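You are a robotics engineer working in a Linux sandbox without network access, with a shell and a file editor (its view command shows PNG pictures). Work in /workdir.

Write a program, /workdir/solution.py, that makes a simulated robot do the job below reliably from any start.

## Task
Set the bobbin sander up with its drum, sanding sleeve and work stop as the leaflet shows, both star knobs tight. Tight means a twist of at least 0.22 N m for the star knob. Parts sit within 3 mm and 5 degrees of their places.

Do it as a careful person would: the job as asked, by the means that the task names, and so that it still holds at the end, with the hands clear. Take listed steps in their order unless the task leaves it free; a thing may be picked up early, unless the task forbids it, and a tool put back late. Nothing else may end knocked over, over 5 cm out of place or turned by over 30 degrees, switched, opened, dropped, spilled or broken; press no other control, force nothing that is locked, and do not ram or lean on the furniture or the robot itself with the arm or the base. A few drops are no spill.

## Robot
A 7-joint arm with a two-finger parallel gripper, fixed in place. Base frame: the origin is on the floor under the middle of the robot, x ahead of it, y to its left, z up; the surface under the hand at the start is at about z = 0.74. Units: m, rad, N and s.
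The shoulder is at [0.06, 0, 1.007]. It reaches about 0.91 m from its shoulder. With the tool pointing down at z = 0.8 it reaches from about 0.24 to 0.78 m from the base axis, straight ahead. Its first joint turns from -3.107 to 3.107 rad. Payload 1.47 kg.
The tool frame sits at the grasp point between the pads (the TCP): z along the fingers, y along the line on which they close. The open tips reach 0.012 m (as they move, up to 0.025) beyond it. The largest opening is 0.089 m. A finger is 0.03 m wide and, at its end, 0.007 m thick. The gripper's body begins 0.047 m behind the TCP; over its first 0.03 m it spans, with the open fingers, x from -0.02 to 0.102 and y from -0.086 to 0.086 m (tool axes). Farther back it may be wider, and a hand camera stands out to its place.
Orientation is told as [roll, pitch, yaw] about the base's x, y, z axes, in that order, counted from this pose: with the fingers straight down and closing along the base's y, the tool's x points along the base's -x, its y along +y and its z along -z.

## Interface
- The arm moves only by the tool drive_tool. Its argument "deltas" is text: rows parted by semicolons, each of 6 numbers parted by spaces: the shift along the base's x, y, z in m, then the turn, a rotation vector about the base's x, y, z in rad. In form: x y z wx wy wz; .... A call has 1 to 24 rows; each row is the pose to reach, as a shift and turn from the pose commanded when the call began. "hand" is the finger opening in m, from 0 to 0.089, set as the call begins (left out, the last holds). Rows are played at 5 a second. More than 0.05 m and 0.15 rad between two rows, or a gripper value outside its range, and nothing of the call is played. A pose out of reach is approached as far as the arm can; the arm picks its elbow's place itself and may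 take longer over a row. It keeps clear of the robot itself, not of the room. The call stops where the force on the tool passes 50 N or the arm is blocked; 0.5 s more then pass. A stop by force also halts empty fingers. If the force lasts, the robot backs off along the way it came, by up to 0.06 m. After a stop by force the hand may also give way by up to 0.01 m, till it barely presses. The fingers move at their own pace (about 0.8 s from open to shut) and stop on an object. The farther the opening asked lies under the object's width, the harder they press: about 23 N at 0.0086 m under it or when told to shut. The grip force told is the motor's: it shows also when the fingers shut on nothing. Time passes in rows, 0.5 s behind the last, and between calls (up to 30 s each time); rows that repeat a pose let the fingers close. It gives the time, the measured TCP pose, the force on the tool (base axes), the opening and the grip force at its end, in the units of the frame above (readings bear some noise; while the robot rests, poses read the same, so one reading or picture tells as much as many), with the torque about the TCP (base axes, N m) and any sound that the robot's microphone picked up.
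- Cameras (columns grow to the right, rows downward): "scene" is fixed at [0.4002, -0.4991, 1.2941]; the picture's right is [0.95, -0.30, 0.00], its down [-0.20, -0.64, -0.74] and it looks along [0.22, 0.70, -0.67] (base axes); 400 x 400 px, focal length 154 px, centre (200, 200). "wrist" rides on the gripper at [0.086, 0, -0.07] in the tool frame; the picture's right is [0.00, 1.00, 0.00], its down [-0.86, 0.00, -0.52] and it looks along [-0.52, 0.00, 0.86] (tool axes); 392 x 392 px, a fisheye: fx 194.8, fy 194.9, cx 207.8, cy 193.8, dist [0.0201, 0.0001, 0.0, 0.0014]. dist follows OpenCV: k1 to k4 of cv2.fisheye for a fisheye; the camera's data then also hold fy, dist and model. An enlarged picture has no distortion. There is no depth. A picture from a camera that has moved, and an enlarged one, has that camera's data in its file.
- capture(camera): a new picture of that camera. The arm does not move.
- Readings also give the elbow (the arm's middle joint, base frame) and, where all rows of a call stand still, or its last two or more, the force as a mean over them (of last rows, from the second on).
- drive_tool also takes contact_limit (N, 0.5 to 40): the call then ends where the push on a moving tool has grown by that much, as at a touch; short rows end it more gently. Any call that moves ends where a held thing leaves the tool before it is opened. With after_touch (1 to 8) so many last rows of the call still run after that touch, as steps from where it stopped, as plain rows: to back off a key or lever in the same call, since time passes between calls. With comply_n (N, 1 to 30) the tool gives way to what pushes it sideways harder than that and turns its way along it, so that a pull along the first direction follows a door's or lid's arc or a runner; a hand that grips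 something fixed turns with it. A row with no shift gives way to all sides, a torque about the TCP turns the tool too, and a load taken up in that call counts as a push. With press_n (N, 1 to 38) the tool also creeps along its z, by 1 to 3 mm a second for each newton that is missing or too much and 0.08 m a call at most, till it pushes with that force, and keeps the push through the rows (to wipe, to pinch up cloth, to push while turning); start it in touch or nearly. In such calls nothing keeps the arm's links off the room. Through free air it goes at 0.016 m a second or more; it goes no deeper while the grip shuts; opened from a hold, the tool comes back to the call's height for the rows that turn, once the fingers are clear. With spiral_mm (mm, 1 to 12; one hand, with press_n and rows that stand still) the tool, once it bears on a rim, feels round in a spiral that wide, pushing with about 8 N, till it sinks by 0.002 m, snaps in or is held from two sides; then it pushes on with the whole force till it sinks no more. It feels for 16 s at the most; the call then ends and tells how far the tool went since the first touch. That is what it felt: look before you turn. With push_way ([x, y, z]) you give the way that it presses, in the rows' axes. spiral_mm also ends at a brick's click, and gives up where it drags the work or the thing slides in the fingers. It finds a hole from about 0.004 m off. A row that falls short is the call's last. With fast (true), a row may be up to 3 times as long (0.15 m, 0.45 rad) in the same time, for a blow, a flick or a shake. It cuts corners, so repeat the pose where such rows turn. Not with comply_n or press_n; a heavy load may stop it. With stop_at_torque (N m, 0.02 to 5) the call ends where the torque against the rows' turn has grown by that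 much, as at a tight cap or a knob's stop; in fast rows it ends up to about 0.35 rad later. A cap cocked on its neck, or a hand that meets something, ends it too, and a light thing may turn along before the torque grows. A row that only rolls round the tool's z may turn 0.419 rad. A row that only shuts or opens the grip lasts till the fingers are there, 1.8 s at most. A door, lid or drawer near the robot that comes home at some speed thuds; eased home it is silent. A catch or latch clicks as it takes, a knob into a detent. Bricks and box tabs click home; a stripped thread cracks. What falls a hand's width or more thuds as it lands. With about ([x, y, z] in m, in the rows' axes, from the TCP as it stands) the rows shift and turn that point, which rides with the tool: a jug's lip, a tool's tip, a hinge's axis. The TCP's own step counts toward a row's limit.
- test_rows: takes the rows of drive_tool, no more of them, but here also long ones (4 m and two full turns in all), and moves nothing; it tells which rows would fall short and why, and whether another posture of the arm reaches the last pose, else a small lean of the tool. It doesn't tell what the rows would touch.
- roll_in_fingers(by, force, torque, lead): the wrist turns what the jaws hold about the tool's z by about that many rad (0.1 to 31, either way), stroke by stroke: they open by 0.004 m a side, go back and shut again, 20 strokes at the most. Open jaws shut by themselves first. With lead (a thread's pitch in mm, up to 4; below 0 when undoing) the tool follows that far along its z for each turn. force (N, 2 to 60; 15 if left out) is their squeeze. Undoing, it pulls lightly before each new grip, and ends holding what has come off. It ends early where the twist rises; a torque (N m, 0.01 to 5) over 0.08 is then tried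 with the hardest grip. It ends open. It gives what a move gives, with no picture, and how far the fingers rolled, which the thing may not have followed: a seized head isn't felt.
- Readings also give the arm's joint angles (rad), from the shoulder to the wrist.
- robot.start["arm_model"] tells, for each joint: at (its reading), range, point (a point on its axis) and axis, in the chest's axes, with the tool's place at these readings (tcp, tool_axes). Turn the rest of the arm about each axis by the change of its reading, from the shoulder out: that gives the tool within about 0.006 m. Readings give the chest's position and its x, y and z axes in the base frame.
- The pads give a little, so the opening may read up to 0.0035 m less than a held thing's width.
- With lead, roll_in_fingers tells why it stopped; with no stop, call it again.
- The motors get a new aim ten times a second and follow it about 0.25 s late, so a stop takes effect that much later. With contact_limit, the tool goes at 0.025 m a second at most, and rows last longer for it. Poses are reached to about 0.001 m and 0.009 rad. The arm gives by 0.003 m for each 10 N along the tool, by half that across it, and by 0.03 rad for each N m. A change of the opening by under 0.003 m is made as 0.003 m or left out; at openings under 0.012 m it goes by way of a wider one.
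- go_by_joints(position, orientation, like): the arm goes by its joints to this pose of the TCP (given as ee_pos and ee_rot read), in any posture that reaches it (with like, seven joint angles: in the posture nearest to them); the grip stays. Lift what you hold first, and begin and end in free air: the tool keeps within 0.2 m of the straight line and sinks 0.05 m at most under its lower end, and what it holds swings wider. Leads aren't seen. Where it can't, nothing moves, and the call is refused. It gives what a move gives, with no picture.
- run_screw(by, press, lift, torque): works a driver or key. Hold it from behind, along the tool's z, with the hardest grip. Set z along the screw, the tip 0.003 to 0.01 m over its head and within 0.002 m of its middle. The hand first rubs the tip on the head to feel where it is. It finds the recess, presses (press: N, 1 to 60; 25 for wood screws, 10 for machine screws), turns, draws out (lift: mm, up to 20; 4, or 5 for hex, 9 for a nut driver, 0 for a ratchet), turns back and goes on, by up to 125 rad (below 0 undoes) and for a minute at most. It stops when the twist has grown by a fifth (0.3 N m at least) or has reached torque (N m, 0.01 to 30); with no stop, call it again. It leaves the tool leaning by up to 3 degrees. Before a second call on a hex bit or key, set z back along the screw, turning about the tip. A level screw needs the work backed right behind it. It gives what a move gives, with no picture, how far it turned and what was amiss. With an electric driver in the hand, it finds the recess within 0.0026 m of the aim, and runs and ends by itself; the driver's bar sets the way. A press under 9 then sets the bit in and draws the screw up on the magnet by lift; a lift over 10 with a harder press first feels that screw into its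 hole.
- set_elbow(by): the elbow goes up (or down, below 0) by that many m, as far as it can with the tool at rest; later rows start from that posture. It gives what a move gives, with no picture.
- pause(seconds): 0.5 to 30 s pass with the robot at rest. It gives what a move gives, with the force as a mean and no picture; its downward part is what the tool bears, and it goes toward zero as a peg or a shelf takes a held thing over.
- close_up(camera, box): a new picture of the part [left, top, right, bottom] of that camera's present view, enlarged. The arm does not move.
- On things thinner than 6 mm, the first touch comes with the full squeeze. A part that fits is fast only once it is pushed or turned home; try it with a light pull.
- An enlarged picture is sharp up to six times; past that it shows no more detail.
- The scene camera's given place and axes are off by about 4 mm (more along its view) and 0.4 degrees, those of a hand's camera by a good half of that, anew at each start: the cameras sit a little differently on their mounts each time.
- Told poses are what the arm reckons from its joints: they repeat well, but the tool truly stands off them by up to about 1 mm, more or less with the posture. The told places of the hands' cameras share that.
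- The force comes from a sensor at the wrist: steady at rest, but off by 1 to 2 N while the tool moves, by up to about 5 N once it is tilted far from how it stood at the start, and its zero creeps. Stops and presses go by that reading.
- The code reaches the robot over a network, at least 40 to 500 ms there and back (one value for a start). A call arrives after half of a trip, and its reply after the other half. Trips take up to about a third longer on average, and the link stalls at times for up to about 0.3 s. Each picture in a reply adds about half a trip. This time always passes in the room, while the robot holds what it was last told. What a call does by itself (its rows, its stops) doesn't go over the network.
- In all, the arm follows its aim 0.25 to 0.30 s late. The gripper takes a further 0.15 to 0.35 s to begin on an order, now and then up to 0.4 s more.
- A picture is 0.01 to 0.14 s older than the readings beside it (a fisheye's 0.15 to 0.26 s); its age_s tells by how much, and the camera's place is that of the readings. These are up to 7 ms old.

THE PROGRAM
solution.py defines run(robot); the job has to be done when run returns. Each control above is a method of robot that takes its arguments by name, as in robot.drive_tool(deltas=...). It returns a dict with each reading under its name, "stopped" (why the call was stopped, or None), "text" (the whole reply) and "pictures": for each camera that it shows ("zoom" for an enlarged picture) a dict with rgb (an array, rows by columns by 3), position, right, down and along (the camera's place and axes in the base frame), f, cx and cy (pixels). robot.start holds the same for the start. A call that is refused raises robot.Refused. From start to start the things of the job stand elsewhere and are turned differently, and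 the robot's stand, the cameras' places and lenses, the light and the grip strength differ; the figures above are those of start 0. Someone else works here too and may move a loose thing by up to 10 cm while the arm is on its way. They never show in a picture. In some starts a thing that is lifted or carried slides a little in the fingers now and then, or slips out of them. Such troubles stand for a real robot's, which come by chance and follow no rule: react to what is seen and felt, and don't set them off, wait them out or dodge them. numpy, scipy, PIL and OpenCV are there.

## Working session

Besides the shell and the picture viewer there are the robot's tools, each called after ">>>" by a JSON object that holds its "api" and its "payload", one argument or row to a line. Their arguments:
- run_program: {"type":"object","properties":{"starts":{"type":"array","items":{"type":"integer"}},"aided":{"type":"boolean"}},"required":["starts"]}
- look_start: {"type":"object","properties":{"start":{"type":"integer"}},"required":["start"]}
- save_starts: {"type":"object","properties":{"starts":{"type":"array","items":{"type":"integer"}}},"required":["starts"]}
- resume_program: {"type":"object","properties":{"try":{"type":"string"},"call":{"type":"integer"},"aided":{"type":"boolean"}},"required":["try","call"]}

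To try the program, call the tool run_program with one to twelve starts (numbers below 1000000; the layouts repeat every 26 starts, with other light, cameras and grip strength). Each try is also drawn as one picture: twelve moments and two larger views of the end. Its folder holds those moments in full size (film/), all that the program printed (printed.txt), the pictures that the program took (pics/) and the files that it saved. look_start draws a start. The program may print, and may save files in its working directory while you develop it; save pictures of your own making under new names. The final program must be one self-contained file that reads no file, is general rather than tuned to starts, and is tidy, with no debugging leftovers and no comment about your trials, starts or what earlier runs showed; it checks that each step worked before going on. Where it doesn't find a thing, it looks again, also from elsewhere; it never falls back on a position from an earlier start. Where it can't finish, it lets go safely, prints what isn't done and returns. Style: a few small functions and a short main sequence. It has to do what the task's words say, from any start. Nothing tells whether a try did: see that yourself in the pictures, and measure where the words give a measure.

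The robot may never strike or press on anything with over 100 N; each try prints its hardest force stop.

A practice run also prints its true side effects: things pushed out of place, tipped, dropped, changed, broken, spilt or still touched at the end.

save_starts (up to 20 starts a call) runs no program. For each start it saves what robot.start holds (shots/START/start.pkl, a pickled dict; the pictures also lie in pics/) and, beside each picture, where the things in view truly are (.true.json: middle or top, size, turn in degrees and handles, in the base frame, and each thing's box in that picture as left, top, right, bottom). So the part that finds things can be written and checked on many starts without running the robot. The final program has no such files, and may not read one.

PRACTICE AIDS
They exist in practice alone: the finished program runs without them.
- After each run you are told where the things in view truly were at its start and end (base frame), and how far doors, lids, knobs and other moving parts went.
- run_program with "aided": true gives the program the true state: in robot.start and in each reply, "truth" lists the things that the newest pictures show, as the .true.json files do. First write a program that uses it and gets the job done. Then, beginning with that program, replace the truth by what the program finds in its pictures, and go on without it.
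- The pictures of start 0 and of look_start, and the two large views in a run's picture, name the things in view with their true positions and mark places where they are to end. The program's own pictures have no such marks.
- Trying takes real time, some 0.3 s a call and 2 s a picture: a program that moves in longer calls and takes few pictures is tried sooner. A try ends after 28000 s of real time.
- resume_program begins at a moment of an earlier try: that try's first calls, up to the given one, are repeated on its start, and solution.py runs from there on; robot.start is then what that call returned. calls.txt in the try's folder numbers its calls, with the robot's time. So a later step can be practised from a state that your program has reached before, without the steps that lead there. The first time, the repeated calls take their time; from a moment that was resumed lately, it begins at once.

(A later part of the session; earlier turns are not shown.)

```bash
cd /workdir && ls dev && cat dev/build.sh && wc -l dev/?_*.py && cat dev/a_core.py
```

```text
a_core.py
b_sander.py
base0.py
build.sh
c_parts.py
d_bench.py
dbg.py
e_moves.py
ends.py
ex1.py
ex2.py
ex3.py
ex4.py
ex5.py
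ex6.py
ex7.py
ex8.py
ex9.py
f_take.py
g_fit.py
lay.py
lg
lint.py
meas1.py
params.txt
pics.py
show.py
sm
syn.py
tl.py
tools.py
z_main.py
#!/bin/bash
# build.sh [final] : joins the pieces into solution.py
cd /workdir/dev
if [ "$1" = final ]; then cat [a-y]_*.py z_main.py | grep -v '  #D$' | python3 -c "
import re,sys
s=sys.stdin.read()
s=re.sub(r'\n+(# -{20})',r'\n\n\n\1',s); s=re.sub(r'\n{4,}','\n\n\n',s)
sys.stdout.write(s.rstrip()+'\n')" > ../solution.py
else cat [a-y]_*.py dbg.py ${1:-z_main.py} > ../solution.py; fi
python3 -m py_compile ../solution.py && wc -l ../solution.py
  341 dev/a_core.py
  146 dev/b_sander.py
  144 dev/c_parts.py
  241 dev/d_bench.py
   96 dev/e_moves.py
  262 dev/f_take.py
  249 dev/g_fit.py
   19 dev/z_main.py
 1498 total
"""Sets up the bobbin sander in the leaflet's order, guided by the wrist camera and the force sensor.

The arm finds the sander and calibrates itself on the plate's corner screws. Each part is then found by its colour
and outline, gripped, measured in the fingers, lowered over its post by feel and checked on its seat; the knobs are
screwed down to a set twist. After a mishap the step starts again from a fresh look.
"""
from collections import namedtuple
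from contextlib import suppress
from functools import lru_cache
from itertools import product

import cv2
import numpy as np
from scipy.optimize import least_squares
from scipy.spatial.transform import Rotation

TABLE_Z = 0.74
SHOULDER = np.array([0.06, 0.0, 1.007])
DOWN = np.diag([-1.0, 1.0, -1.0])
UP = np.array([0.0, 0.0, 1.0])
OPEN = 0.089


class Trouble(Exception):
    """A step did not work out."""


# A picture that shows too little can also make the arithmetic on it fail.
MISHAPS = (Trouble, ValueError, IndexError, cv2.error)


# ---------------------------------------------------------------- geometry

def frame(position=(0, 0, 0), turn=(0, 0, 0)):
    """A pose as a 4 x 4 matrix, from a position and a rotation vector or matrix."""
    pose = np.eye(4)
    pose[:3, :3] = turn if np.ndim(turn) == 2 else Rotation.from_rotvec(turn).as_matrix()
    pose[:3, 3] = position
    return pose


def apply(pose, points):
    return np.asarray(points, float) @ pose[:3, :3].T + pose[:3, 3]


def apply_all(poses, points):
    return np.einsum("kij,nj->kni", poses[:, :3, :3], points) + poses[:, None, :3, 3]


def inverse(pose):
    return np.linalg.inv(pose)


def shifted(pose, shift):
    return frame(shift) @ pose


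def raised(pose, height):
    return shifted(pose, height * UP)


def nudged(pose, change):
    """A pose shifted and turned about its own origin by six numbers in the room's axes."""
    return frame(pose[:3, 3] + change[:3], Rotation.from_rotvec(change[3:]).as_matrix() @ pose[:3, :3])


def turn_between(start, goal):
    return Rotation.from_matrix(goal[:3, :3] @ start[:3, :3].T).as_rotvec()


def distance(one, other):
    return np.linalg.norm(one[:3, 3] - other[:3, 3])


def wrap(angle):
    return (angle + np.pi) % (2 * np.pi) - np.pi


def bearing(point):
    return np.arctan2(point[1] - SHOULDER[1], point[0] - SHOULDER[0])


def hand_pose(position, facing, lean=0.0, roll=0.0):
    """The tool pointing down with its camera on the side `facing`; the fingers lean to that side."""
    return frame(position, Rotation.from_euler("xyz", [roll, lean, facing + np.pi]).as_matrix() @ DOWN)


def arm_terms(pose):
    """A hand's pose as the arm has it: radius, bearing, height, facing counted from the bearing, lean and roll."""
    roll, lean, yaw = Rotation.from_matrix(pose[:3, :3] @ DOWN).as_euler("xyz")
    angle = bearing(pose[:3, 3])
    return np.array([np.hypot(*(pose[:2, 3] - SHOULDER[:2])), angle, pose[2, 3], wrap(yaw + np.pi - angle), lean, roll])


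def arm_pose(radius, angle, height, facing=0.0, lean=0.0, roll=0.0):
    position = (SHOULDER[0] + radius * np.cos(angle), SHOULDER[1] + radius * np.sin(angle), height)
    return hand_pose(position, angle + facing, lean, roll)


def circle(radius, z=0.0, count=48):
    angles = np.linspace(0, 2 * np.pi, count, endpoint=False)
    return np.c_[radius * np.cos(angles), radius * np.sin(angles), np.full(count, z)]


def grid(*axes):
    return np.stack(np.meshgrid(*axes, indexing="ij"), -1).reshape(-1, len(axes))


# ---------------------------------------------------------------- the hand's shape, in tool axes

def tip_reach(width):
    """How far the pads reach beyond the TCP; they swing forward on their links as they close."""
    return np.sqrt(0.055 ** 2 - (width / 2 - 0.009) ** 2) - 0.03


def hand_boxes(width):
    """The fingers and the gripper's body as boxes, each given by two corners."""
    tip, half = tip_reach(width), width / 2
    finger = np.array([[[-0.016, half, tip - 0.041], [0.016, half + 0.007, tip]],
                       [[-0.009, half + 0.006, tip - 0.05], [0.009, half + 0.014, tip - 0.007]],
                       [[-0.014, half - 0.001, tip - 0.056], [0.014, half + 0.018, tip - 0.038]],
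                       [[-0.014, 0.6 * half + 0.002, -0.06], [0.014, half + 0.018, tip - 0.056]],
                       [[-0.007, half, -0.085], [0.007, 0.06 + 0.3 * width, tip - 0.055]]])
    body = [[[-0.025, -0.053, -0.08], [0.025, 0.053, -0.047]], [[-0.036, -0.053, -0.15], [0.036, 0.053, -0.08]]]
    return np.concatenate([finger, np.sort(finger * (1, -1, 1), axis=1), body])


@lru_cache(maxsize=64)
def hand_points(*widths):
    """Points on the hand at these openings, on its camera and on the wrist behind it."""
    extras = [[[-0.053, -0.03, -0.12], [-0.03, 0.03, -0.082]], [[0.075, -0.018, -0.092], [0.108, 0.018, -0.057]],
              [[0.03, -0.012, -0.12], [0.08, 0.012, -0.085]], [[-0.042, -0.042, -0.26], [0.042, 0.042, -0.15]]]
    boxes = np.unique(np.concatenate([hand_boxes(width) for width in widths] + [extras]), axis=0)
    points = []
    for low, high in boxes:
        spacing = 0.008 if high[2] > -0.1 else 0.02
        block = grid(*(np.linspace(a, b, int((b - a) / spacing) + 2) for a, b in zip(low, high)))
        points.append(block[np.any((block == low) | (block == high), axis=1)])
    return np.concatenate(points)


def joint_motions(model, reading):
    """For each joint, how a small turn of it shifts and turns all that lies beyond it, in the room's axes."""
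    link, motions = frame(reading["chest position"]), []
    for point, axis, at, angle in zip(model["point"], model["axis"], model["at"], reading["joint angles"]):
        way = link[:3, :3] @ axis
        motions.append(np.r_[np.cross(apply(link, point), way), way])
        link = link @ frame(point, np.multiply(axis, angle - at)) @ inverse(frame(point))
    return np.array(motions)


def corrected(told, motions, zeros):
    """The true pose for one that the arm reckons from joints whose zeros are off."""
    return frame(*np.split(zeros @ motions, 2)) @ told


def wrist_of(pose):
    """Where the wrist joint lies: behind the flange and off the tool's axis, toward the shoulder."""
    flange = apply(pose, (0, 0, -0.247))
    aside = np.cross(pose[:3, 2], np.cross(SHOULDER - flange, pose[:3, 2]))
    return flange + 0.076 * aside / np.linalg.norm(aside)


def arm_points(pose, points):
    """Where these points of the hand lie in the room, along with the underside of the wrist."""
    wrist = wrist_of(pose)
    return np.r_[apply(pose, points), wrist + circle(0.05, -0.035, 16), wrist + circle(0.025, -0.055, 8)]


def reach_margin(pose):
    """By how much the wrist stays short of the arm's full stretch."""
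    return 0.6488 - np.linalg.norm(wrist_of(pose) - SHOULDER)


def body_margin(pose):
    """By how much the wrist stays clear of the robot's own body."""
    return np.hypot(*(wrist_of(pose) - SHOULDER)[:2]) - 0.155


def within_reach(pose):
    """The pose, drawn toward the shoulder if it is out of reach, and away from it if it is too near."""
    outward = (pose[:3, 3] - SHOULDER) * (1, 1, 0)
    while reach_margin(pose) < 0.004:
        pose = shifted(pose, -0.003 * outward)
    while body_margin(pose) < 0:
        pose = shifted(pose, 0.01 * outward)
    return pose


# ---------------------------------------------------------------- pictures

def lookup(image, pixels):
    """The values of an image at pixel positions of any shape; 0 outside it."""
    count = pixels.size // 2
    flat = np.zeros(((count // 4096 + 1) * 4096, 2), np.float32)
    flat[:count] = pixels.reshape(-1, 2) - 0.5
    values = cv2.remap(image, flat.reshape(-1, 4096, 2), None, cv2.INTER_LINEAR)
    return values.reshape(len(flat), -1)[:count].reshape(pixels.shape[:-1] + image.shape[2:])


class View:
    """A picture of the wrist camera, with the camera's and the hand's poses."""

    def __init__(self, picture, arm):
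        self.rgb = picture["rgb"].astype(np.float32)
        axes = np.array([picture["right"], picture["down"], picture["along"]]).T
        self.told = frame(picture["position"], Rotation.from_matrix(axes).as_matrix())
        self.told_hand, self.motions, self.width = arm.told, arm.motions, arm.width
        self.correct(arm.errors)
        self.focal = np.array([picture["f"], picture.get("fy", picture["f"])])
        self.centre = np.array([picture["cx"], picture["cy"]])
        self.dist = picture["dist"] if picture.get("model") == "fisheye" else None

    def correct(self, errors):
        """Allows for the errors of the joints' seven zeros and of the camera's mount."""
        self.hand = corrected(self.told_hand, self.motions, errors[:7])
        self.pose = corrected(self.told, self.motions, errors[:7]) @ frame(errors[7:10], errors[10:13])

    @property
    def eye(self):
        return self.pose[:3, 3]

    def project(self, points):
        local = (np.asarray(points, float) - self.eye) @ self.pose[:3, :3]
        if self.dist is None:
            return local[..., :2] / np.maximum(local[..., 2:], 1e-4) * self.focal + self.centre
        across = np.hypot(local[..., 0], local[..., 1]) + 1e-12
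        angle = np.arctan2(across, local[..., 2])
        bent = angle * np.polyval([*self.dist[::-1], 1], angle ** 2)
        return local[..., :2] * (bent / across)[..., None] * self.focal + self.centre

    def sample(self, image, points):
        return lookup(image, self.project(points))

    def shows(self, points):
        """Which points lie in the picture and clear of the hand's outline."""
        pixels = self.project(points)
        clear = np.all((pixels > 3) & (pixels < len(self.rgb) - 3), axis=-1)
        if self.dist is not None:
            clear &= np.linalg.norm(pixels - self.centre, axis=-1) < 1.05 * self.focal[0]
        eye = apply(inverse(self.hand), self.eye)
        rays = apply(inverse(self.hand), points) - eye + 1e-12
        for low, high in hand_boxes(self.width):
            near, far = (low - 0.001 - eye) / rays, (high + 0.001 - eye) / rays
            clear &= np.maximum(np.minimum(near, far).max(-1), 0) > np.maximum(near, far).min(-1)
        return clear


# ---------------------------------------------------------------- the arm

class Arm:
    """The robot's controls in terms of poses, with the newest readings. While it holds a part, `load` is that part
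    and `hold` the hand's pose in the part's frame."""

    def __init__(self, robot):
        self.robot = robot
        self.errors = np.zeros(13)
        self.load = self.hold = self.wide = None
        self.asked = OPEN
        self.read(robot.start)

    def read(self, reading):
        self.reading, self.width = reading, reading["grip_width"]
        self.told = frame(reading["ee_pos"], Rotation.from_euler("xyz", reading["ee_rot"]).as_matrix() @ DOWN)
        self.motions = joint_motions(self.robot.start["arm_model"], reading)

    @property
    def pose(self):
        return corrected(self.told, self.motions, self.errors[:7])

    @property
    def position(self):
        return self.pose[:3, 3]

    def call(self, control, **arguments):
        """Runs a control; tells why it was stopped, or None."""
        try:
            self.read(getattr(self.robot, control)(**arguments))
        except self.robot.Refused as refusal:
            raise Trouble(f"the robot refused a call: {refusal}")
        stopped = self.reading["stopped"]
        if self.load and (self.width < self.asked + 0.0012 or "left the tool" in (stopped or "")):
            part, self.load = self.load, None
            raise Trouble(f"the {part.name} slipped out of the fingers")
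        return stopped

    def drive(self, rows, **options):
        text = "; ".join(" ".join(f"{value:.5f}" for value in row) for row in rows)
        return self.call("drive_tool", deltas=text, **options)

    def follow(self, poses, step=0.035, **options):
        """Goes through these poses in straight lines; tells why it stopped short, or None."""
        path, last = [], self.pose
        for pose in poses:
            way = np.r_[pose[:3, 3] - last[:3, 3], turn_between(last, pose)]
            count = int(max(np.linalg.norm(way[:3]) / step, np.linalg.norm(way[3:]) / 0.13)) + 1
            path += [nudged(last, way * (row + 1) / count) for row in range(count)]
            last = pose
        while path:
            here = self.pose
            rows = [np.r_[pose[:3, 3] - here[:3, 3], turn_between(here, pose)] for pose in path[:20]]
            stopped = self.drive(rows, **options)
            if stopped or distance(self.pose, path[len(rows) - 1]) > 0.01:
                return stopped or "it fell short"
            path = path[20:]

    def move(self, goal, **options):
        return self.follow([goal], **options)

    def go_home(self, angle):
        """Goes by the joints to a high pose at this bearing, in the arm's plain posture."""
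        pose = arm_pose(0.42, angle, 1.1, lean=0.35)
        self.call("go_by_joints", position=pose[:3, 3].tolist(), like=[angle, -0.5, 0, 2.2, 0, 1.1, 0],
                  orientation=Rotation.from_matrix(pose[:3, :3] @ DOWN).as_euler("xyz").tolist())

    def set_fingers(self, width):
        self.load, self.asked = None, width
        self.drive([np.zeros(6)] * 6, hand=width)

    def rest(self):
        """Waits until the arm has come to rest."""
        for _ in range(6):
            before = self.pose
            self.call("pause", seconds=0.5)
            if distance(before, self.pose) < 0.00025 and np.linalg.norm(turn_between(before, self.pose)) < 0.0025:
                break

    def look(self):
        self.rest()
        self.wide = View(self.robot.capture(camera="wrist")["pictures"]["wrist"], self)
        return self.wide

    def zoom(self, points):
        """An enlarged picture of what the last look showed around these points."""
        pixels = self.wide.project(points)
        middle, half = (pixels.min(0) + pixels.max(0)) / 2, np.maximum(np.ptp(pixels, axis=0) / 2 + 4, 50)
        box = np.clip(np.r_[middle - half, middle + half], 0, len(self.wide.rgb))
        picture = self.robot.close_up(camera="wrist", box=[int(round(edge)) for edge in box])
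        return View(picture["pictures"]["zoom"], self)
```

```bash
cd /workdir && cat dev/e_moves.py
```

```text
# ---------------------------------------------------------------- keeping clear

FREE_HEIGHT = TABLE_Z + 0.105
CARRY_GAP = 0.02


def widened(heights, gap):
    """A map of heights with all that stands on the table made wider by `gap`."""
    size = 2 * round(gap / CELL) + 1
    return cv2.dilate(heights, cv2.getStructuringElement(cv2.MORPH_ELLIPSE, (size, size)))


def heights_at(heights, points):
    column, row = np.clip(cells(points).astype(int), 0, np.array(MAP_SHAPE[::-1]) - 1).T
    return heights[row, column]


def headroom(heights, points):
    """How far the lowest of these points lies above a map of heights."""
    return (points[:, 2] - heights_at(heights, points)).min()


class Room:
    """Judges poses of the hand by the arm's reach and by the room that they leave to what stands above `floor`."""

    def __init__(self, heights, floor=TABLE_Z):
        self.heights, self.tight = heights, widened(heights, 0.002)
        self.layers = [widened(heights, gap) + gap * (widened(heights, gap) > floor + 0.003)
                       for gap in (0.006, 0.012, 0.02)]

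    def strain(self, pose, points):
        """0 for an easy pose, more for an awkward one, and infinite for one that cannot be taken."""
        outer, inner = reach_margin(pose), body_margin(pose)
        if min(outer, inner) < 0.004 or pose[2, 2] > -0.55:
            return np.inf
        facing, points = arm_terms(pose)[3], arm_points(pose, points)
        if abs(facing) > 2.6 or headroom(self.tight, points) < 0.0005:
            return np.inf
        cramped = sum(cost for cost, layer in zip((2, 1, 0.3), self.layers) if headroom(layer, points) < 0)
        return cramped + 0.2 * facing ** 2 + ramp(outer, 0.02, 0.004) + ramp(inner, 0.075, 0.004)

    def best(self, choices):
        """Of (cost, pose, points, anything more), the one of least cost and strain; None if none can be taken."""
        best, least = None, np.inf
        for choice in sorted(choices, key=lambda choice: choice[0]):
            if choice[0] >= least:
                break
            total = choice[0] + self.strain(*choice[1:3])
            if total < least:
                best, least = choice, total
        return best


def route(start, goal, points, heights, low):
    """Poses that lead round the arm's base from start to goal, with the points above the map of heights.
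    A `low` route rises no earlier than it has to."""
    first, last = arm_terms(start), arm_terms(goal)
    count = int(np.linalg.norm((last - first) / (0.018, 0.018 / max(first[0], last[0]), 0.1, 0.1, 0.1, 0.1))) + 2
    routes = []
    for bow in (0, 0.04, 0.08, 0.12) if count > 8 else (0,):
        terms = np.linspace(first, last, count)
        terms[:, 0] -= np.clip(terms[:, 0] - 0.38, 0, bow * np.sqrt(np.abs(np.sin(np.linspace(0, np.pi, count)))))
        if low:
            terms[1:-1, 2] = min(first[2], last[2])
        needed = np.array([term[2] - min(0, headroom(heights, arm_points(arm_pose(*term), points))) for term in terms])
        terms[:, 2] = np.max([needed, np.r_[needed[0], needed[:-1]], np.r_[needed[1:], needed[-1]]], axis=0)
        cost = terms[:, 2].mean() + 0.15 * bow
        routes.append((cost, [within_reach(arm_pose(*term)) for term in terms]))
    return min(routes, key=lambda choice: choice[0])[1]


def fly(arm, heights, goal):
    """Lifts and opens the empty hand and takes it to a pose, above the height of all loose parts, since they may
    have been moved. Tells why it stopped short, or None."""
    poses = route(arm.pose, goal, hand_points(arm.width, OPEN), np.maximum(heights, FREE_HEIGHT), False)
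    stopped = arm.width < OPEN - 0.003 and arm.move(poses[0])
    return stopped or arm.follow(poses + [goal], hand=OPEN)


def travel(arm, bench, goal):
    """Takes the hand to a pose in free air. A held part is carried slowly and low, so that it can't fall far, but
    with room to slide. With the hand empty, an arm whose joints have wound up goes by way of its home pose."""
    heights = widened(bench.relief(bench.loose + bench.fitted), 0.016) + (CARRY_GAP if arm.load else 0.012)
    if arm.load:
        points = np.r_[hand_points(arm.width), apply(inverse(arm.hold), arm.load.bulk)]
        stopped = arm.follow(route(arm.pose, goal, points, heights, True) + [goal], contact_limit=10)
    else:
        if max(abs(arm.reading["joint angles"][joint]) for joint in (2, 4)) > 1.1:
            fly(arm, heights, arm_pose(0.45, bearing(arm.position), 1.1, lean=0.7))
            if arm.position[2] > 1.0:
                arm.go_home(bearing(arm.position))
        stopped = fly(arm, heights, goal)
    if stopped:
        raise Trouble(f"the arm stopped on its way: {stopped}")
```

```bash
cd /workdir && cat dev/f_take.py
```

```text
# ---------------------------------------------------------------- looking round

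def lookout(sander, side):
    """A pose from which the camera overlooks the bench to one side of the sander."""
    return arm_pose(0.46, bearing(apply(sander, (0, side, 0))), 1.06, lean=0.45)


def survey(arm):
    """Finds the sander, calibrates the arm and its camera on it, and takes stock of the bench."""
    for angle in (0.35, 0.9, -0.2, 0.6, 0.1):
        arm.go_home(angle)
        views = [arm.look()]
        table = table_colour(arm.wide)
        sander = spot_sander(arm.wide, table)
        if sander is None:
            continue
        above = sander[:3, 3] + 0.19 * UP
        poses = [hand_pose(above, bearing(above) + facing, lean)
                 for facing, lean in ((0, 0.7), (1, 0), (2, 0), (0, 0), (-2, 0), (-1, 0))]
        for pose in poses + [lookout(sander, side) for side in (-0.3, 0.0, 0.27)]:
            arm.move(within_reach(pose))
            views.append(arm.look())
        fit = calibrate(views, table)
        if fit:
            arm.errors, sander = fit
            bench = Bench(table, sander, views[-3:])
            for index in (-2, -3, -1):
                bench.update(views[index])
            return bench
    raise Trouble("the sander is not seen clearly")


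def find(arm, bench, part):
    """The nearest loose part of this kind; if none is known, the arm looks round for one."""
    for side in (-0.3, 0.27, 0.0, -0.55, 0.5, None):
        things = [thing for thing in bench.loose if thing.part is part]
        if things:
            return min(things, key=lambda thing: distance(thing.pose, arm.pose))
        if side is None:
            raise Trouble(f"no {part.name} is seen")
        travel(arm, bench, lookout(bench.sander, side))
        bench.update(arm.look())


# ---------------------------------------------------------------- taking a part

# The width between the pads and the opening asked for the grip (the sleeve has to stay round); then, the best first:
# the openings for the approach, the points to grip in the part's frame, how far the pads' lowest corner goes under
# them, and the leans of the hand.
Handling = namedtuple("Handling", "width shut openings points depths leans")
HANDLING = {
    WASHER: Handling(0.054, 0.043, (0.068, 0.061), [(0, 0, 0)], (0.008, 0.002), (0.7, 0.9, 0.35, 0)),
    RING: Handling(0.0175, 0.0065, (0.034, 0.026), [(0, 0.0375, 0), (0, -0.0375, 0)], (0.002,), (0.8, 0.9, 0.35, 0)),
    DRUM: Handling(0.048, 0.039, (0.07, 0.056), [(0, 0, 0.031)], (0.015,), (0, 0.35, 0.7, 0.9, -0.7)),
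    SLEEVE: Handling(0.054, 0.05, (0.074, 0.062), [(0, 0, 0.031)], (0.015,), (0, 0.35, 0.7, 0.9, -0.7)),
    KNOB: Handling(0.035, 0.024, (0.056, 0.045), [(0, 0, 0.006)], (0.008,), (0, 0.35, 0.7, 0.9)),
    STOP: Handling(0.038, 0.027, (0.058, 0.045), [(0, 0, 0), (-0.025, 0, 0), (-0.055, 0, 0)], (0.007, -0.001),
                   (0.7, 0.35, 0.9, 0)),
}
# More holds for righting a toppled knob, each by its lean and by where the head lies in tool axes.
RIGHTING = ((1.1, (0, 0, 0.018)), (1.5, (0, 0, 0.016)), (-0.6, (0, 0, 0.019)), (-2.2, (-0.013, 0, 0.02)))
Grip = namedtuple("Grip", "hand part opening")


def pad_point(width, lean, depth):
    """The point in tool axes that lies midway across the pads, `depth` above their lowest corner."""
    sine = abs(np.sin(lean))
    run = min(0.016, depth / (2 * sine + 1e-9))
    return np.array([np.sign(lean) * (run - 0.016), 0, tip_reach(width) - (depth - run * sine) / np.cos(lean)])


def remoteness(points):
    """How far these points lie outside the belt round the arm in which the hand can take things in any way."""
    return np.maximum(np.abs(np.linalg.norm((points - SHOULDER)[..., :2], axis=-1) - 0.54) - 0.12, 0)


def holds(part, spot):
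    """The ways to hold a part at this spot, as (cost, the hand's pose in the part's frame). A work stop that lies
    crosswise and far off is only reached with the hand rolled."""
    way = HANDLING[part]
    rolls = (0, 0.15, -0.15, 0.3, -0.3, 0.45, -0.45) if part is STOP and remoteness(spot) > 0.05 else (0,)
    for point, depth, lean, roll in product(way.points, way.depths, way.leans, rolls):
        hand = hand_pose((0, 0, 0), 0, lean, roll)
        hand[:3, 3] = point + 0.022 * abs(roll) * UP - apply(hand, pad_point(way.width, lean, depth))
        yield 0.7 * way.leans.index(lean) + 3 * way.depths.index(depth) + 20 * abs(point[0]) + 8 * abs(roll), hand
    for lean, between in RIGHTING if part is KNOB else ():
        hand = hand_pose((0, 0, 0), 0, lean)
        yield 2 + abs(lean), shifted(hand, way.points[0] - apply(hand, between))


def yaws(period):
    return [frame(turn=yaw * UP) for yaw in np.arange(0, 2 * np.pi - 0.01, period or np.pi / 18)]


def choose_hold(bench, thing, step):
    """The best grip for taking a thing, or None; if possible one in which it can be fitted without a regrip."""
    part, pose = thing
    way = HANDLING[part]
    room = Room(bench.relief(bench.others(thing)), apply(pose, part.points)[:, 2].min())
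    at_sander = step.room(bench, bench.others(thing))
    ends = [pose, pose @ frame(turn=(np.pi, 0, 0))] if part in (DRUM, SLEEVE) else [pose]
    sides = [end @ yaw for end in ends for yaw in yaws(part.period if abs(pose[2, 2]) > 0.8 else 0)]
    sides = [side for side in sides if abs(side[2, 1]) < min(abs(other[2, 1]) for other in sides) + 0.12]
    choices = []
    for cost, hold in holds(part, pose[:3, 3]):
        direct = step.release(bench, at_sander, hold) is not None
        for side, opening in product(sides, way.openings):
            grip = Grip(side @ hold, side, opening)
            tried = sum(np.abs(grip.hand - hand).max() < 0.25 and distance(grip.hand, hand) < 0.01
                        for hand in bench.failed_grips)
            total = cost + 6 * (not direct) + 1.5 * way.openings.index(opening) + 3 * tried
            choices.append((total, grip.hand, hand_points(way.width, opening), grip))
    best = room.best(choices)
    L("    hold", part.name, *([round(best[0], 2), arm_terms(best[1]), best[3][2:], round(reach_margin(best[1]), 3)] if best else ["NONE"]))  #D
    return best and best[3]


def close_look(arm, bench, part, pose):
    """A resting part's pose from an enlarged picture, and how well it fits. It lies level on the nearest surface
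    under it, unless the picture clearly shows it to lean."""
    view = arm.zoom(apply(pose, 1.15 * part.points))
    pose = settle(view, part, pose)[0]
    gaps = apply(pose, part.points)[:, 2].min() - heights_at(bench.relief([]), apply(pose, part.bulk))
    height = pose[2, 3] - min(gaps, key=abs)
    level, quality = refine(view, part, along_sight(view, pose, [height])[0], resting_doubt(part, pose, 0.002))
    if quality < (0.45 if part is KNOB else 0.75):
        tilted, better = leaning((arm.wide, view), part, pose)
        if better > max(0.7, quality + 0.15) and apply(tilted, part.points)[:, 2].min() > TABLE_Z - 0.002:
            return tilted, better
    return along_sight(view, level, [height])[0], quality


def over(pose):
    """The pose from which the hand goes down to this one."""
    lowest = apply(pose, hand_points(OPEN / 2))[:, 2].min()
    return within_reach(raised(pose, max(0.04, FREE_HEIGHT + 0.005 - lowest)))


def vantage(bench, thing, step):
    """A pose from which a loose part is seen well; if possible, the one over its grip. A knob is seen from straight
    above, since at a slant it looks the same whether it stands or lies."""
    grip, spot = thing.part is not KNOB and choose_hold(bench, thing, step), thing.pose[:3, 3]
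    if grip and arm_terms(grip.hand)[4] > -0.3:
        return over(grip.hand)
    poses = [over(hand_pose(spot, bearing(spot) + facing, 0.6)) for facing in np.linspace(-2.4, 2.4, 9)]
    best = Room(bench.relief(bench.fitted)).best([(0, pose, hand_points(OPEN)) for pose in poses])
    return best[1] if best else raised(poses[4], 0.1)


def approach(arm, bench, step):
    """Brings the open hand over a loose part and measures where the part lies."""
    part = step.part
    for _ in range(6):
        thing = find(arm, bench, part)
        travel(arm, bench, vantage(bench, thing, step))
        seen = [new for new in bench.update(arm.look()) if new.part is part and distance(new.pose, thing.pose) < 0.035]
        if seen:
            pose, quality = close_look(arm, bench, part, seen[0].pose)
            D("close", part, pose, quality)  #D
            if quality > 0.45:
                return Thing(part, pose)
        bench.forget(thing)
    raise Trouble(f"the {part.name} is not seen clearly")


def choose_drag(bench, thing):
    """The pose in which the shut fingers touch a part's top, and a short way that leads it to a better spot."""
    points, clearance = apply(thing.pose, thing.part.bulk), bench.clearance(bench.others(thing))

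    def merit(way):
        gaps = np.minimum(lookup(clearance, cells(points + np.outer((0.5, 1), way)[:, None])), 0.03)
        return 2 * gaps.mean() - 0.5 * np.mean(gaps < 0.002) - remoteness(thing.pose[:3, 3] + way)

    way = max(circle(0.03, count=24), key=merit)
    top = np.r_[apply(thing.pose, HANDLING[thing.part].points[0])[:2], points[:, 2].max()]
    hands = [hand_pose((0, 0, 0), facing, lean) for facing in np.arange(24) * np.pi / 12 for lean in (0, 0.7, 0.95)]
    hands = [shifted(hand, top + 0.003 * UP - apply(hand, pad_point(0, arm_terms(hand)[4], 0))) for hand in hands]
    room = Room(bench.relief(bench.others(thing)))
    best = room.best([(arm_terms(hand)[4] + room.strain(shifted(hand, way), hand_points(0)), hand, hand_points(0))
                      for hand in hands])
    if best is None:
        raise Trouble(f"the hand cannot get at the {thing.part.name}")
    return raised(best[1], -0.003), way


def drag_clear(arm, bench, thing):
    """Presses the shut fingers on a part that is hemmed in or too far off, and draws it onto free table."""
    touch, way = choose_drag(bench, thing)
    L("    drag", arm_terms(touch), way)  #D
    travel(arm, bench, over(touch))
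    arm.set_fingers(0)
    arm.follow([raised(touch, 0.013), raised(touch, -0.005)], step=0.01, contact_limit=4)
    arm.move(shifted(arm.pose, way), step=0.003, press_n=6, push_way=[0, 0, -1])
    arm.move(raised(arm.pose, 0.02))


def straddle(arm, bench, part, grip):
    """Lowers the open fingers round a part, checks that it still lies there and centres them on it."""
    if distance(arm.pose, over(grip.hand)) > 0.01 or np.linalg.norm(turn_between(arm.pose, grip.hand)) > 0.1:
        travel(arm, bench, over(grip.hand))
    arm.set_fingers(grip.opening)
    arm.follow([within_reach(raised(grip.hand, 0.04)), grip.hand], contact_limit=4)
    if distance(arm.pose, grip.hand) > 0.003:
        raise Trouble(f"the fingers touched something beside the {part.name}")
    arm.look()
    found, quality = close_look(arm, bench, part, grip.part)
    D("between", part, found, quality)  #D
    tipped = np.linalg.norm((found - grip.part)[:3, 2])
    if quality < 0.45 or distance(found, grip.part) > 0.005 or tipped > (0.4 if part is KNOB else 0.15):
        raise Trouble(f"the {part.name} does not lie between the fingers as expected")
    arm.move(shifted(grip.hand, (found - grip.part)[:3, 3] * (1, 1, 0)), contact_limit=4)


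def take(arm, bench, step):
    """Grips and lifts a loose part."""
    part, way = step.part, HANDLING[step.part]
    thing = approach(arm, bench, step)
    grip = choose_hold(bench, thing, step)
    if grip is None or len(bench.failed_grips) > 2:
        bench.failed_grips.clear()
        drag_clear(arm, bench, thing)
        raise Trouble(f"the {part.name} had to be drawn clear")
    bench.failed_grips.append(grip.hand)
    straddle(arm, bench, part, grip)
    arm.set_fingers(way.shut)
    if not max(way.shut + 0.0015, way.width - 0.005) < arm.width < way.width + 0.007:
        arm.set_fingers(grip.opening)
        raise Trouble(f"the fingers did not close on the {part.name}")
    bench.failed_grips.clear()
    bench.forget(thing)
    arm.load, arm.hold = part, inverse(grip.part) @ grip.hand
    if arm.move(within_reach(raised(arm.pose, 0.014)), step=0.007):
        raise Trouble(f"the {part.name} was not lifted")


def release(arm):
    """Opens the fingers just enough to let go."""
    arm.set_fingers(min(arm.width + 0.009, OPEN))


def set_down(arm, bench):
    """Stands the held part on a free spot where the hand can take it in any way; a knob that is held upside down
    is laid on its side first."""
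    part, things = arm.load, bench.loose + bench.fitted
    merit = (np.minimum(lookup(bench.clearance(things), cells(SPOTS)), 0.11)
             - 0.1 * np.linalg.norm(SPOTS - arm.position, axis=1) - remoteness(SPOTS))
    choices = []
    for yaw, tilt in product(yaws(0), (0, 0.17, 0.57, -1.6) if part is KNOB else (0,)):
        rest = yaw @ frame(turn=(0, tilt, 0))
        rest[:3, 3] = SPOTS[merit.argmax()] - apply(rest, part.points)[:, 2].min() * UP
        choices.append((40 * abs(tilt), raised(rest @ arm.hold, 0.004), hand_points(arm.width), rest))
    best = Room(bench.relief(things)).best(choices)
    if best is None:
        raise Trouble(f"there is no room to set the {part.name} down")
    travel(arm, bench, raised(best[1], 0.012))
    arm.move(raised(best[1], -0.012), step=0.003, contact_limit=2)
    release(arm)
    bench.loose.append(Thing(part, best[3]))
```

```bash
cd /workdir && cat dev/g_fit.py dev/z_main.py dev/dbg.py
```

```text
# ---------------------------------------------------------------- fitting a part

TWIST = 0.4
THREAD_PITCH = 1.25

# The middle of a seat, how far over it the part is seen, and the part's axis.
Sighting = namedtuple("Sighting", "centre height axis")


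class Step:
    """A step of the leaflet: a part goes down over the post with this `tip` to its `seat`, both in the sander's
    frame. The fingers let go of it `drop` above the seat."""

    def __init__(self, name, part, seat, tip, drop):
        self.name, self.part, self.seat, self.drop = name, part, frame(seat), drop
        self.entry = tip[2] + part.half[2] - seat[2]

    def room(self, bench, things):
        """The room that these things leave the hand at the seat; it works close to those on the same axis."""
        seat = bench.sander @ self.seat
        return Room(bench.relief([thing for thing in things if np.linalg.norm((thing.pose - seat)[:2, 3]) > 0.05]))

    def release(self, bench, room, hold):
        """The best (cost, hand's pose, part's seat in the sander's frame, drop) for letting go from this hold."""
        lean, roll = arm_terms(hold)[4:]
        if abs(roll) > 0.01 or lean < -0.01 or (self.part is KNOB and lean > 0.01):
            return None
        points = hand_points(HANDLING[self.part].width + 0.008)
        seats = [self.seat @ yaw for yaw in yaws(np.pi if self.part is STOP else np.pi / 9)]
        drops = (self.drop, 0.07) if self.part is WASHER else (self.drop,)
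        choices = [(100 * drop, raised(bench.sander @ seat @ hold, drop + 0.003), points, seat, drop)
                   for seat in seats for drop in drops
                   if reach_margin(raised(bench.sander @ seat @ hold, self.entry + 0.008)) > 0.004]
        return room.best(choices)


STEPS = (
    Step("lower washer", WASHER, (0, 0, -0.013), SPINDLE_TIP, 0.02),
    Step("throat ring", RING, (0, 0, -0.004), SPINDLE_TIP, 0.008),
    Step("rubber drum", DRUM, (0, 0, 0.035), SPINDLE_TIP, 0.0),
    Step("sanding sleeve", SLEEVE, (0, 0, 0.035), SPINDLE_TIP, 0.0),
    Step("upper washer", WASHER, (0, 0, 0.083), SPINDLE_TIP, 0.006),
    Step("spindle's star knob", KNOB, (0, 0, 0.0995), SPINDLE_TIP, 0.008),
    Step("work stop", STOP, (0, STUD_TIP[1], 0.011), STUD_TIP, 0.0),
    Step("stud's star knob", KNOB, (*STUD_TIP[:2], 0.0355), STUD_TIP, 0.008),
)


def squeezed(part, width):
    """The look of a part between the pads: the drum and the sleeve give in the grip."""
    if part not in (DRUM, SLEEVE):
        return part
    share = min(1, (width + 0.0003) / (2 * part.half[1]))
    scale = np.array([1 + (1 - share) / 3, share, 1])
    return Part(part.name, part.count, part.colour, [piece * scale for piece in part.pieces],
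                [rims * scale for rims in part.bores])


def measure_hold(arm):
    """Brings the hold up to date from the newest look and an enlarged picture; the part may have slid."""
    part = squeezed(arm.load, arm.width)
    expected = arm.pose @ inverse(arm.hold)
    doubt = np.array([0.002, 0.002, 0.002, 0.02, 0.02, 0.03 if arm.load.period else 1e-4])
    pads = arm.pose @ frame((0, 0, tip_reach(arm.width) - 0.01))
    slides = grid(np.linspace(-0.012, 0.012, 13), np.linspace(-0.012, 0.012, 13), np.linspace(-0.3, 0.3, 13))
    slid = best_match(arm.wide, part, np.array([pads @ frame((x, 0, z), (0, turn, 0)) @ inverse(pads) @ expected
                                                for x, z, turn in slides]))
    guesses = [refine(arm.wide, part, guess, doubt)[0] for guess in (expected, slid)]
    view = arm.zoom(np.concatenate([apply(guess, part.points) for guess in guesses]))
    (pose, quality), other = (refine(view, part, guess, doubt) for guess in guesses)
    if other[1] > quality + 0.05:
        pose, quality = other
    D("held", arm.load, pose, quality, expected)  #D
    if quality < 0.5:
        raise Trouble(f"the {part.name} is not seen in the fingers")
    arm.hold = inverse(pose) @ arm.pose


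def line_up(arm, bench, seat, height):
    """Steers the held part to `height` over its seat; gives the hand's pose with the part seated."""
    for _ in range(4):
        sander = sander_in(arm.look(), bench.sander)
        measure_hold(arm)
        seated = sander @ seat @ arm.hold
        miss = np.linalg.norm((arm.pose @ inverse(arm.hold) - sander @ seat)[:2, 3])
        turn = np.linalg.norm(turn_between(arm.pose, seated))
        L("    line_up", round(miss * 1000, 2), round(turn, 3), (sander - bench.sander)[:3, 3] * 1000)  #D
        if miss < 0.0007 and turn < 0.02:
            break
        arm.move(raised(seated, height), contact_limit=4)
    return seated


def lower(arm, goal):
    """Lowers the hand by feel to a pose. Where the part catches on an edge, it tries again a little to each side.
    Tells whether it got down."""
    pattern = np.r_[[(0, 0, 0)], circle(0.001, count=6)[[0, 3, 1, 4, 2, 5]], circle(0.002, count=9)]
    tries = 0
    while tries < len(pattern):
        aim, before = shifted(goal, pattern[tries]), arm.position[2]
        if tries:
            arm.follow([raised(arm.pose, 0.002), raised(aim, before + 0.002 - aim[2, 3])])
        arm.move(aim, step=0.01, contact_limit=4)
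        L("    left", round(1000 * (arm.position[2] - goal[2, 3]), 1), "try", tries, arm.reading["wrist_force"])  #D
        if arm.position[2] < goal[2, 3] + 0.004:
            return True
        goal, tries = (aim, 0) if arm.position[2] < before - 0.004 else (goal, tries + 1)
    return False


def put_on(arm, bench, step):
    """Carries the held part to the sander, lowers it over its post and lets go."""
    room = step.room(bench, bench.loose + bench.fitted)
    choice = step.release(bench, room, arm.hold)
    if choice is None:
        raise Trouble(f"the {step.name} needs another hold")
    seat, drop = choice[3:]
    hover = step.entry + 0.008
    travel(arm, bench, within_reach(raised(bench.sander @ seat @ arm.hold, step.entry + CARRY_GAP)))
    for _ in range(2):
        seated = line_up(arm, bench, seat, hover)
        if headroom(room.heights, arm_points(raised(seated, drop + 0.006), hand_points(arm.width))) < 0:
            raise Trouble(f"the {step.name} has slid too far in the fingers")
        if step.part is RING and lower(arm, raised(seated, 0.018)):
            seated = line_up(arm, bench, seat, 0.018)
            seated = shifted(seated, globals().get("ERR", (0, 0, 0)))  #D
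        if lower(arm, raised(seated, drop - 0.001)):
            D("lowered", step.part, arm.pose @ inverse(arm.hold), 0, look=arm)  #D
            return release(arm)
        arm.move(raised(seated, hover), step=0.01)
    raise Trouble(f"the {step.name} does not go on")


def seen_at(view, table, step, seat):
    """What an enlarged picture of its seat shows of a step's part; None if it is not there."""
    part = SUNK_RING if step.part is RING else step.part
    doubt = np.array([0.001, 0.001, 0.003, 0.005, 0.005, 0.1 if part.period else 1e-4])
    guesses = [seat] if part is not KNOB else [raised(seat, z) @ frame(turn=yaw * UP)
                                               for z in (0, step.drop) for yaw in (-0.39, -0.13, 0.13, 0.39)]
    pose, quality = max((refine(view, part, guess, doubt) for guess in guesses), key=lambda fit: fit[1])
    points, normals = contour(view, Part(part.name, 1, part.colour, part.pieces, []), pose)
    colour = lookup(colour_map(view, table, part.colour), view.project(apply(pose, points)) - 8 * normals).mean()
    D("check", step.part, pose, quality, seat); L("    colour", round(colour, 2))  #D
    if min(quality, colour) < 0.3 or quality + colour < 1.05 or np.linalg.norm((pose - seat)[:2, 3]) > 0.005:
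        return None
    tilted, better = leaning([view], RING, seat) if step.part is RING else (pose, 0)
    L("    tilted", tilted[:3, 3] - seat[:3, 3], np.degrees(tilted[:2, 2]), better) if better else 0  #D
    askew = better > quality + 0.03 and tilted[2, 2] < np.cos(0.07)
    return Sighting(seat[:3, 3], (tilted if askew else pose)[2, 3] - seat[2, 3], tilted[:3, 2])


def inspect(arm, bench, step):
    """Looks at a step's place from above, and from another side if its part does not show."""
    centre = apply(bench.sander, step.seat[:3, 3])
    for facing in bearing(centre) + np.array([0, 0.6]):
        travel(arm, bench, within_reach(hand_pose((*centre[:2], bench.sander[2, 3] + 0.165), facing)))
        seat = sander_in(arm.look(), bench.sander) @ step.seat
        view = arm.zoom(apply(seat, np.r_[step.part.points, 1.5 * step.part.points]))
        sighting = seen_at(view, bench.table, step, seat)
        if sighting:
            return sighting
    bench.update(arm.wide)


def press_home(arm, bench, step, sighting):
    """Presses the higher side of the ring down into its recess with the shut fingers."""
    centre = sighting.centre + step.part.half[2] * UP
    side = np.arctan2(-sighting.axis[1], -sighting.axis[0])
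    facing = min(side + np.pi / 2, side - np.pi / 2, key=lambda angle: abs(wrap(angle - bearing(centre))))
    hand = hand_pose((0, 0, 0), facing, 0.8)
    hand[:3, 3] = centre - apply(hand, pad_point(0, 0.8, 0))
    outward = np.array([np.cos(side), np.sin(side), 0])
    over_it, on_it, home = (shifted(hand, radius * outward + z * UP)
                            for radius, z in ((0.042, 0.1), (0.042, 0.012), (0.037, -0.003)))
    travel(arm, bench, raised(over_it, 0.03))
    arm.set_fingers(0)
    arm.follow([on_it, home], step=0.01, contact_limit=8)
    arm.follow([on_it, over_it])


def tighten(arm, bench, step, sighting):
    """Screws a knob down in half turns, till the twist has twice risen to TWIST."""
    centre, height, _ = sighting
    angle = bearing(centre)
    first = np.pi / 2
    if step.seat[1, 3]:
        spindle = bench.sander[:2, 3] - centre[:2]
        first = np.clip(wrap(np.arctan2(spindle[1], spindle[0]) - angle) + np.pi + 0.8, first, 2.9)
    travel(arm, bench, hand_pose(centre + 0.07 * UP, angle + first))
    arm.set_fingers(0.054)
    grip = hand_pose(centre + (height + 0.023) * UP, angle + first)
    arm.move(grip, step=0.01, contact_limit=4)
    if distance(arm.pose, grip) > 0.004:
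        raise Trouble(f"the fingers touched something beside the {step.name}")
    for _ in range(24):
        stops = 0
        while "torque asked" in (arm.call("roll_in_fingers", by=np.pi, torque=TWIST, lead=THREAD_PITCH) or ""):
            stops += 1
            if stops == 2:
                L("    strokes", _)  #D
                return
        height = max(0, height - THREAD_PITCH / 2000)
        arm.follow([hand_pose(centre + (height + 0.023) * UP, angle + facing)
                    for facing in np.linspace(arm_terms(arm.pose)[3], first, 4)], hand=0.054)
    raise Trouble(f"the {step.name} does not get tight")


def carry_out(arm, bench, step, afresh):
    """One attempt at a step. After a mishap it first looks whether the part has got onto its post."""
    sighting = None if afresh else inspect(arm, bench, step)
    if not sighting:
        take(arm, bench, step)
        put_on(arm, bench, step)
        sighting = inspect(arm, bench, step)
    if sighting and step.part in (RING, KNOB):
        (press_home if step.part is RING else tighten)(arm, bench, step, sighting)
        sighting = inspect(arm, bench, step)
    if not sighting or sighting.height > 0.005:
        raise Trouble(f"the {step.name} is not on its seat")


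def let_go(arm, bench):
    """Frees the hand after a mishap: a part that it still holds is stood on the table."""
    try:
        if arm.load:
            set_down(arm, bench)
    except MISHAPS:
        if arm.load:
            arm.load = None
            arm.move(raised(arm.pose, -0.2), step=0.005, contact_limit=3)
            release(arm)


def fit(arm, bench, step):
    """Does a step of the leaflet, with fresh attempts after mishaps."""
    for attempt in range(12):
        try:
            carry_out(arm, bench, step, attempt == 0)
            bench.fitted.append(Thing(step.part, bench.sander @ step.seat))
            return
        except MISHAPS as trouble:
            print(f"Trying again, as {trouble}.")
            L("TROUBLE", trouble); T(arm)  #D
            let_go(arm, bench)
    raise Trouble(f"the {step.name} could not be fitted")




# ---------------------------------------------------------------- the job

def run(robot):
    robot = Spy(robot)  #D
    arm, remaining = Arm(robot), list(STEPS)
    try:
        bench = survey(arm)
        keep(arm, bench)  #D
        while remaining:
            L("STEP", remaining[0].name)  #D
            fit(arm, bench, remaining[0])
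            remaining.pop(0)
        print("The sander is set up.")
    except MISHAPS as trouble:
        print(f"Stopped, as {trouble}. Not done:", ", ".join(step.name for step in remaining))
    with suppress(Trouble):
        arm.move(within_reach(raised(arm.pose, max(0, 1.02 - arm.position[2]))))


import pickle as _pickle
np.set_printoptions(precision=4,suppress=True,linewidth=200)
_log=open('log.txt','w')
def L(*a):
    print(*a,file=_log,flush=True)
_TN={'washer':'drum washer'}
_ST={'truth':[],'n':0}
def D(tag,part,pose,quality,expected=None,look=None):
    if look is not None: look.look()
    ts=[t for t in _ST['truth'] or [] if t['name']==_TN.get(part.name,part.name)]
    t=min(ts,key=lambda t:np.linalg.norm(t['centre']-pose[:3,3])) if ts else None
    s=f"    {tag} {part.name} @{_ST['n']} {pose[:3,3]} q={quality:.2f} tilt={np.round(np.degrees(pose[:2,2]),1)}"
    if expected is not None: s+=f" off={np.round(apply(inverse(expected),pose[:3,3])*1000,1)} rot={np.round(np.degrees(Rotation.from_matrix(expected[:3,:3].T@pose[:3,:3]).as_rotvec()),1)}"
    if t: s+=f" | true {t['centre']} tilt {t['tilt']} yaw {t['yaw']} err={np.round((pose[:3,3]-t['centre'])*1000,1)}"
    L(s)
    _pickle.dump(dict(tag=tag,part=part.name,pose=pose,quality=quality,expected=expected,true=t),open('note%03d_%s.pkl'%(_ST['n'],tag),'wb'))
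def T(arm):
    load,arm.load=arm.load,None
    arm.rest(); r=arm.robot.capture(camera='scene'); arm.look(); arm.load=load
    for t in (r.get('truth') or [])+(_ST['truth'] or []):
        if t['name'] not in('leaflet','parts board') and (t['tilt']>2 or np.linalg.norm(t['centre'][:2]-arm.position[:2])<0.1): L('    NOTE',t['name'],t['centre'],'tilt',t['tilt'])
def keep(arm,bench):
    _pickle.dump(dict(S=bench.sander,errors=arm.errors,model=arm.robot.start['arm_model'],table=bench.table,leaflet=bench.leaflet,top=bench.top.astype(bool),board=bench.board),open('data.pkl','wb'))
    L('S',bench.sander[:3,3],np.degrees(np.arctan2(bench.sander[1,0],bench.sander[0,0])),'errors',np.round(arm.errors*1000,1),'board',None if bench.board is None else bench.board[:2,3])
class Spy:
    def __init__(s,robot): s.r=robot; s.start=robot.start; s.Refused=robot.Refused; s.n=0; s.last=robot.start
    def __getattr__(s,name):
        def f(**k):
            s.n+=1; _ST['n']=s.n
            try: r=getattr(s.r,name)(**k)
            except s.Refused as e:
                L(f"  #{s.n} {name} REFUSED {e}"); raise
            if 'ee_pos' in r:
                s.last=r
                kk={a:(round(b,4) if isinstance(b,float) else b) for a,b in k.items() if a not in('deltas','like','orientation','position')}
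                if 'deltas' in k: kk['n']=k['deltas'].count(';')+1
                extra=[l for l in r['text'].split('\n') if not l.startswith(('t:','ee_','wrist_f','ft_t','grip_','joint','elbow','chest'))]
                extra=' '.join(extra).replace('the force on the tool changed by as much as was asked; the commanded pose now lies on the row\'s line, as far along as the tool got','CONTACT')
                L(f"  #{s.n} {name[:5]} {kk} t={r['t']} p={r['ee_pos']} r={r['ee_rot']} F={r['wrist_force']} T={r['ft_torque']} w={r['grip_width']} g={r['grip_force']} J={np.round(r['joint angles'],1).tolist()}",extra)
            elif r.get('pictures'):
                l=s.last
                if name=='capture': _ST['truth']=r.get('truth')
                p=dict(list(r['pictures'].values())[0]); p['rgb']=cv2.imencode('.png',p['rgb'])[1]
                _pickle.dump(dict(reading={a:b for a,b in l.items() if a!='pictures'},truth=r.get('truth'),pic=p,camera=k['camera']),open('pic%03d.pkl'%s.n,'wb'))
                L(f"  #{s.n} {name}")
            return r
        return f
```

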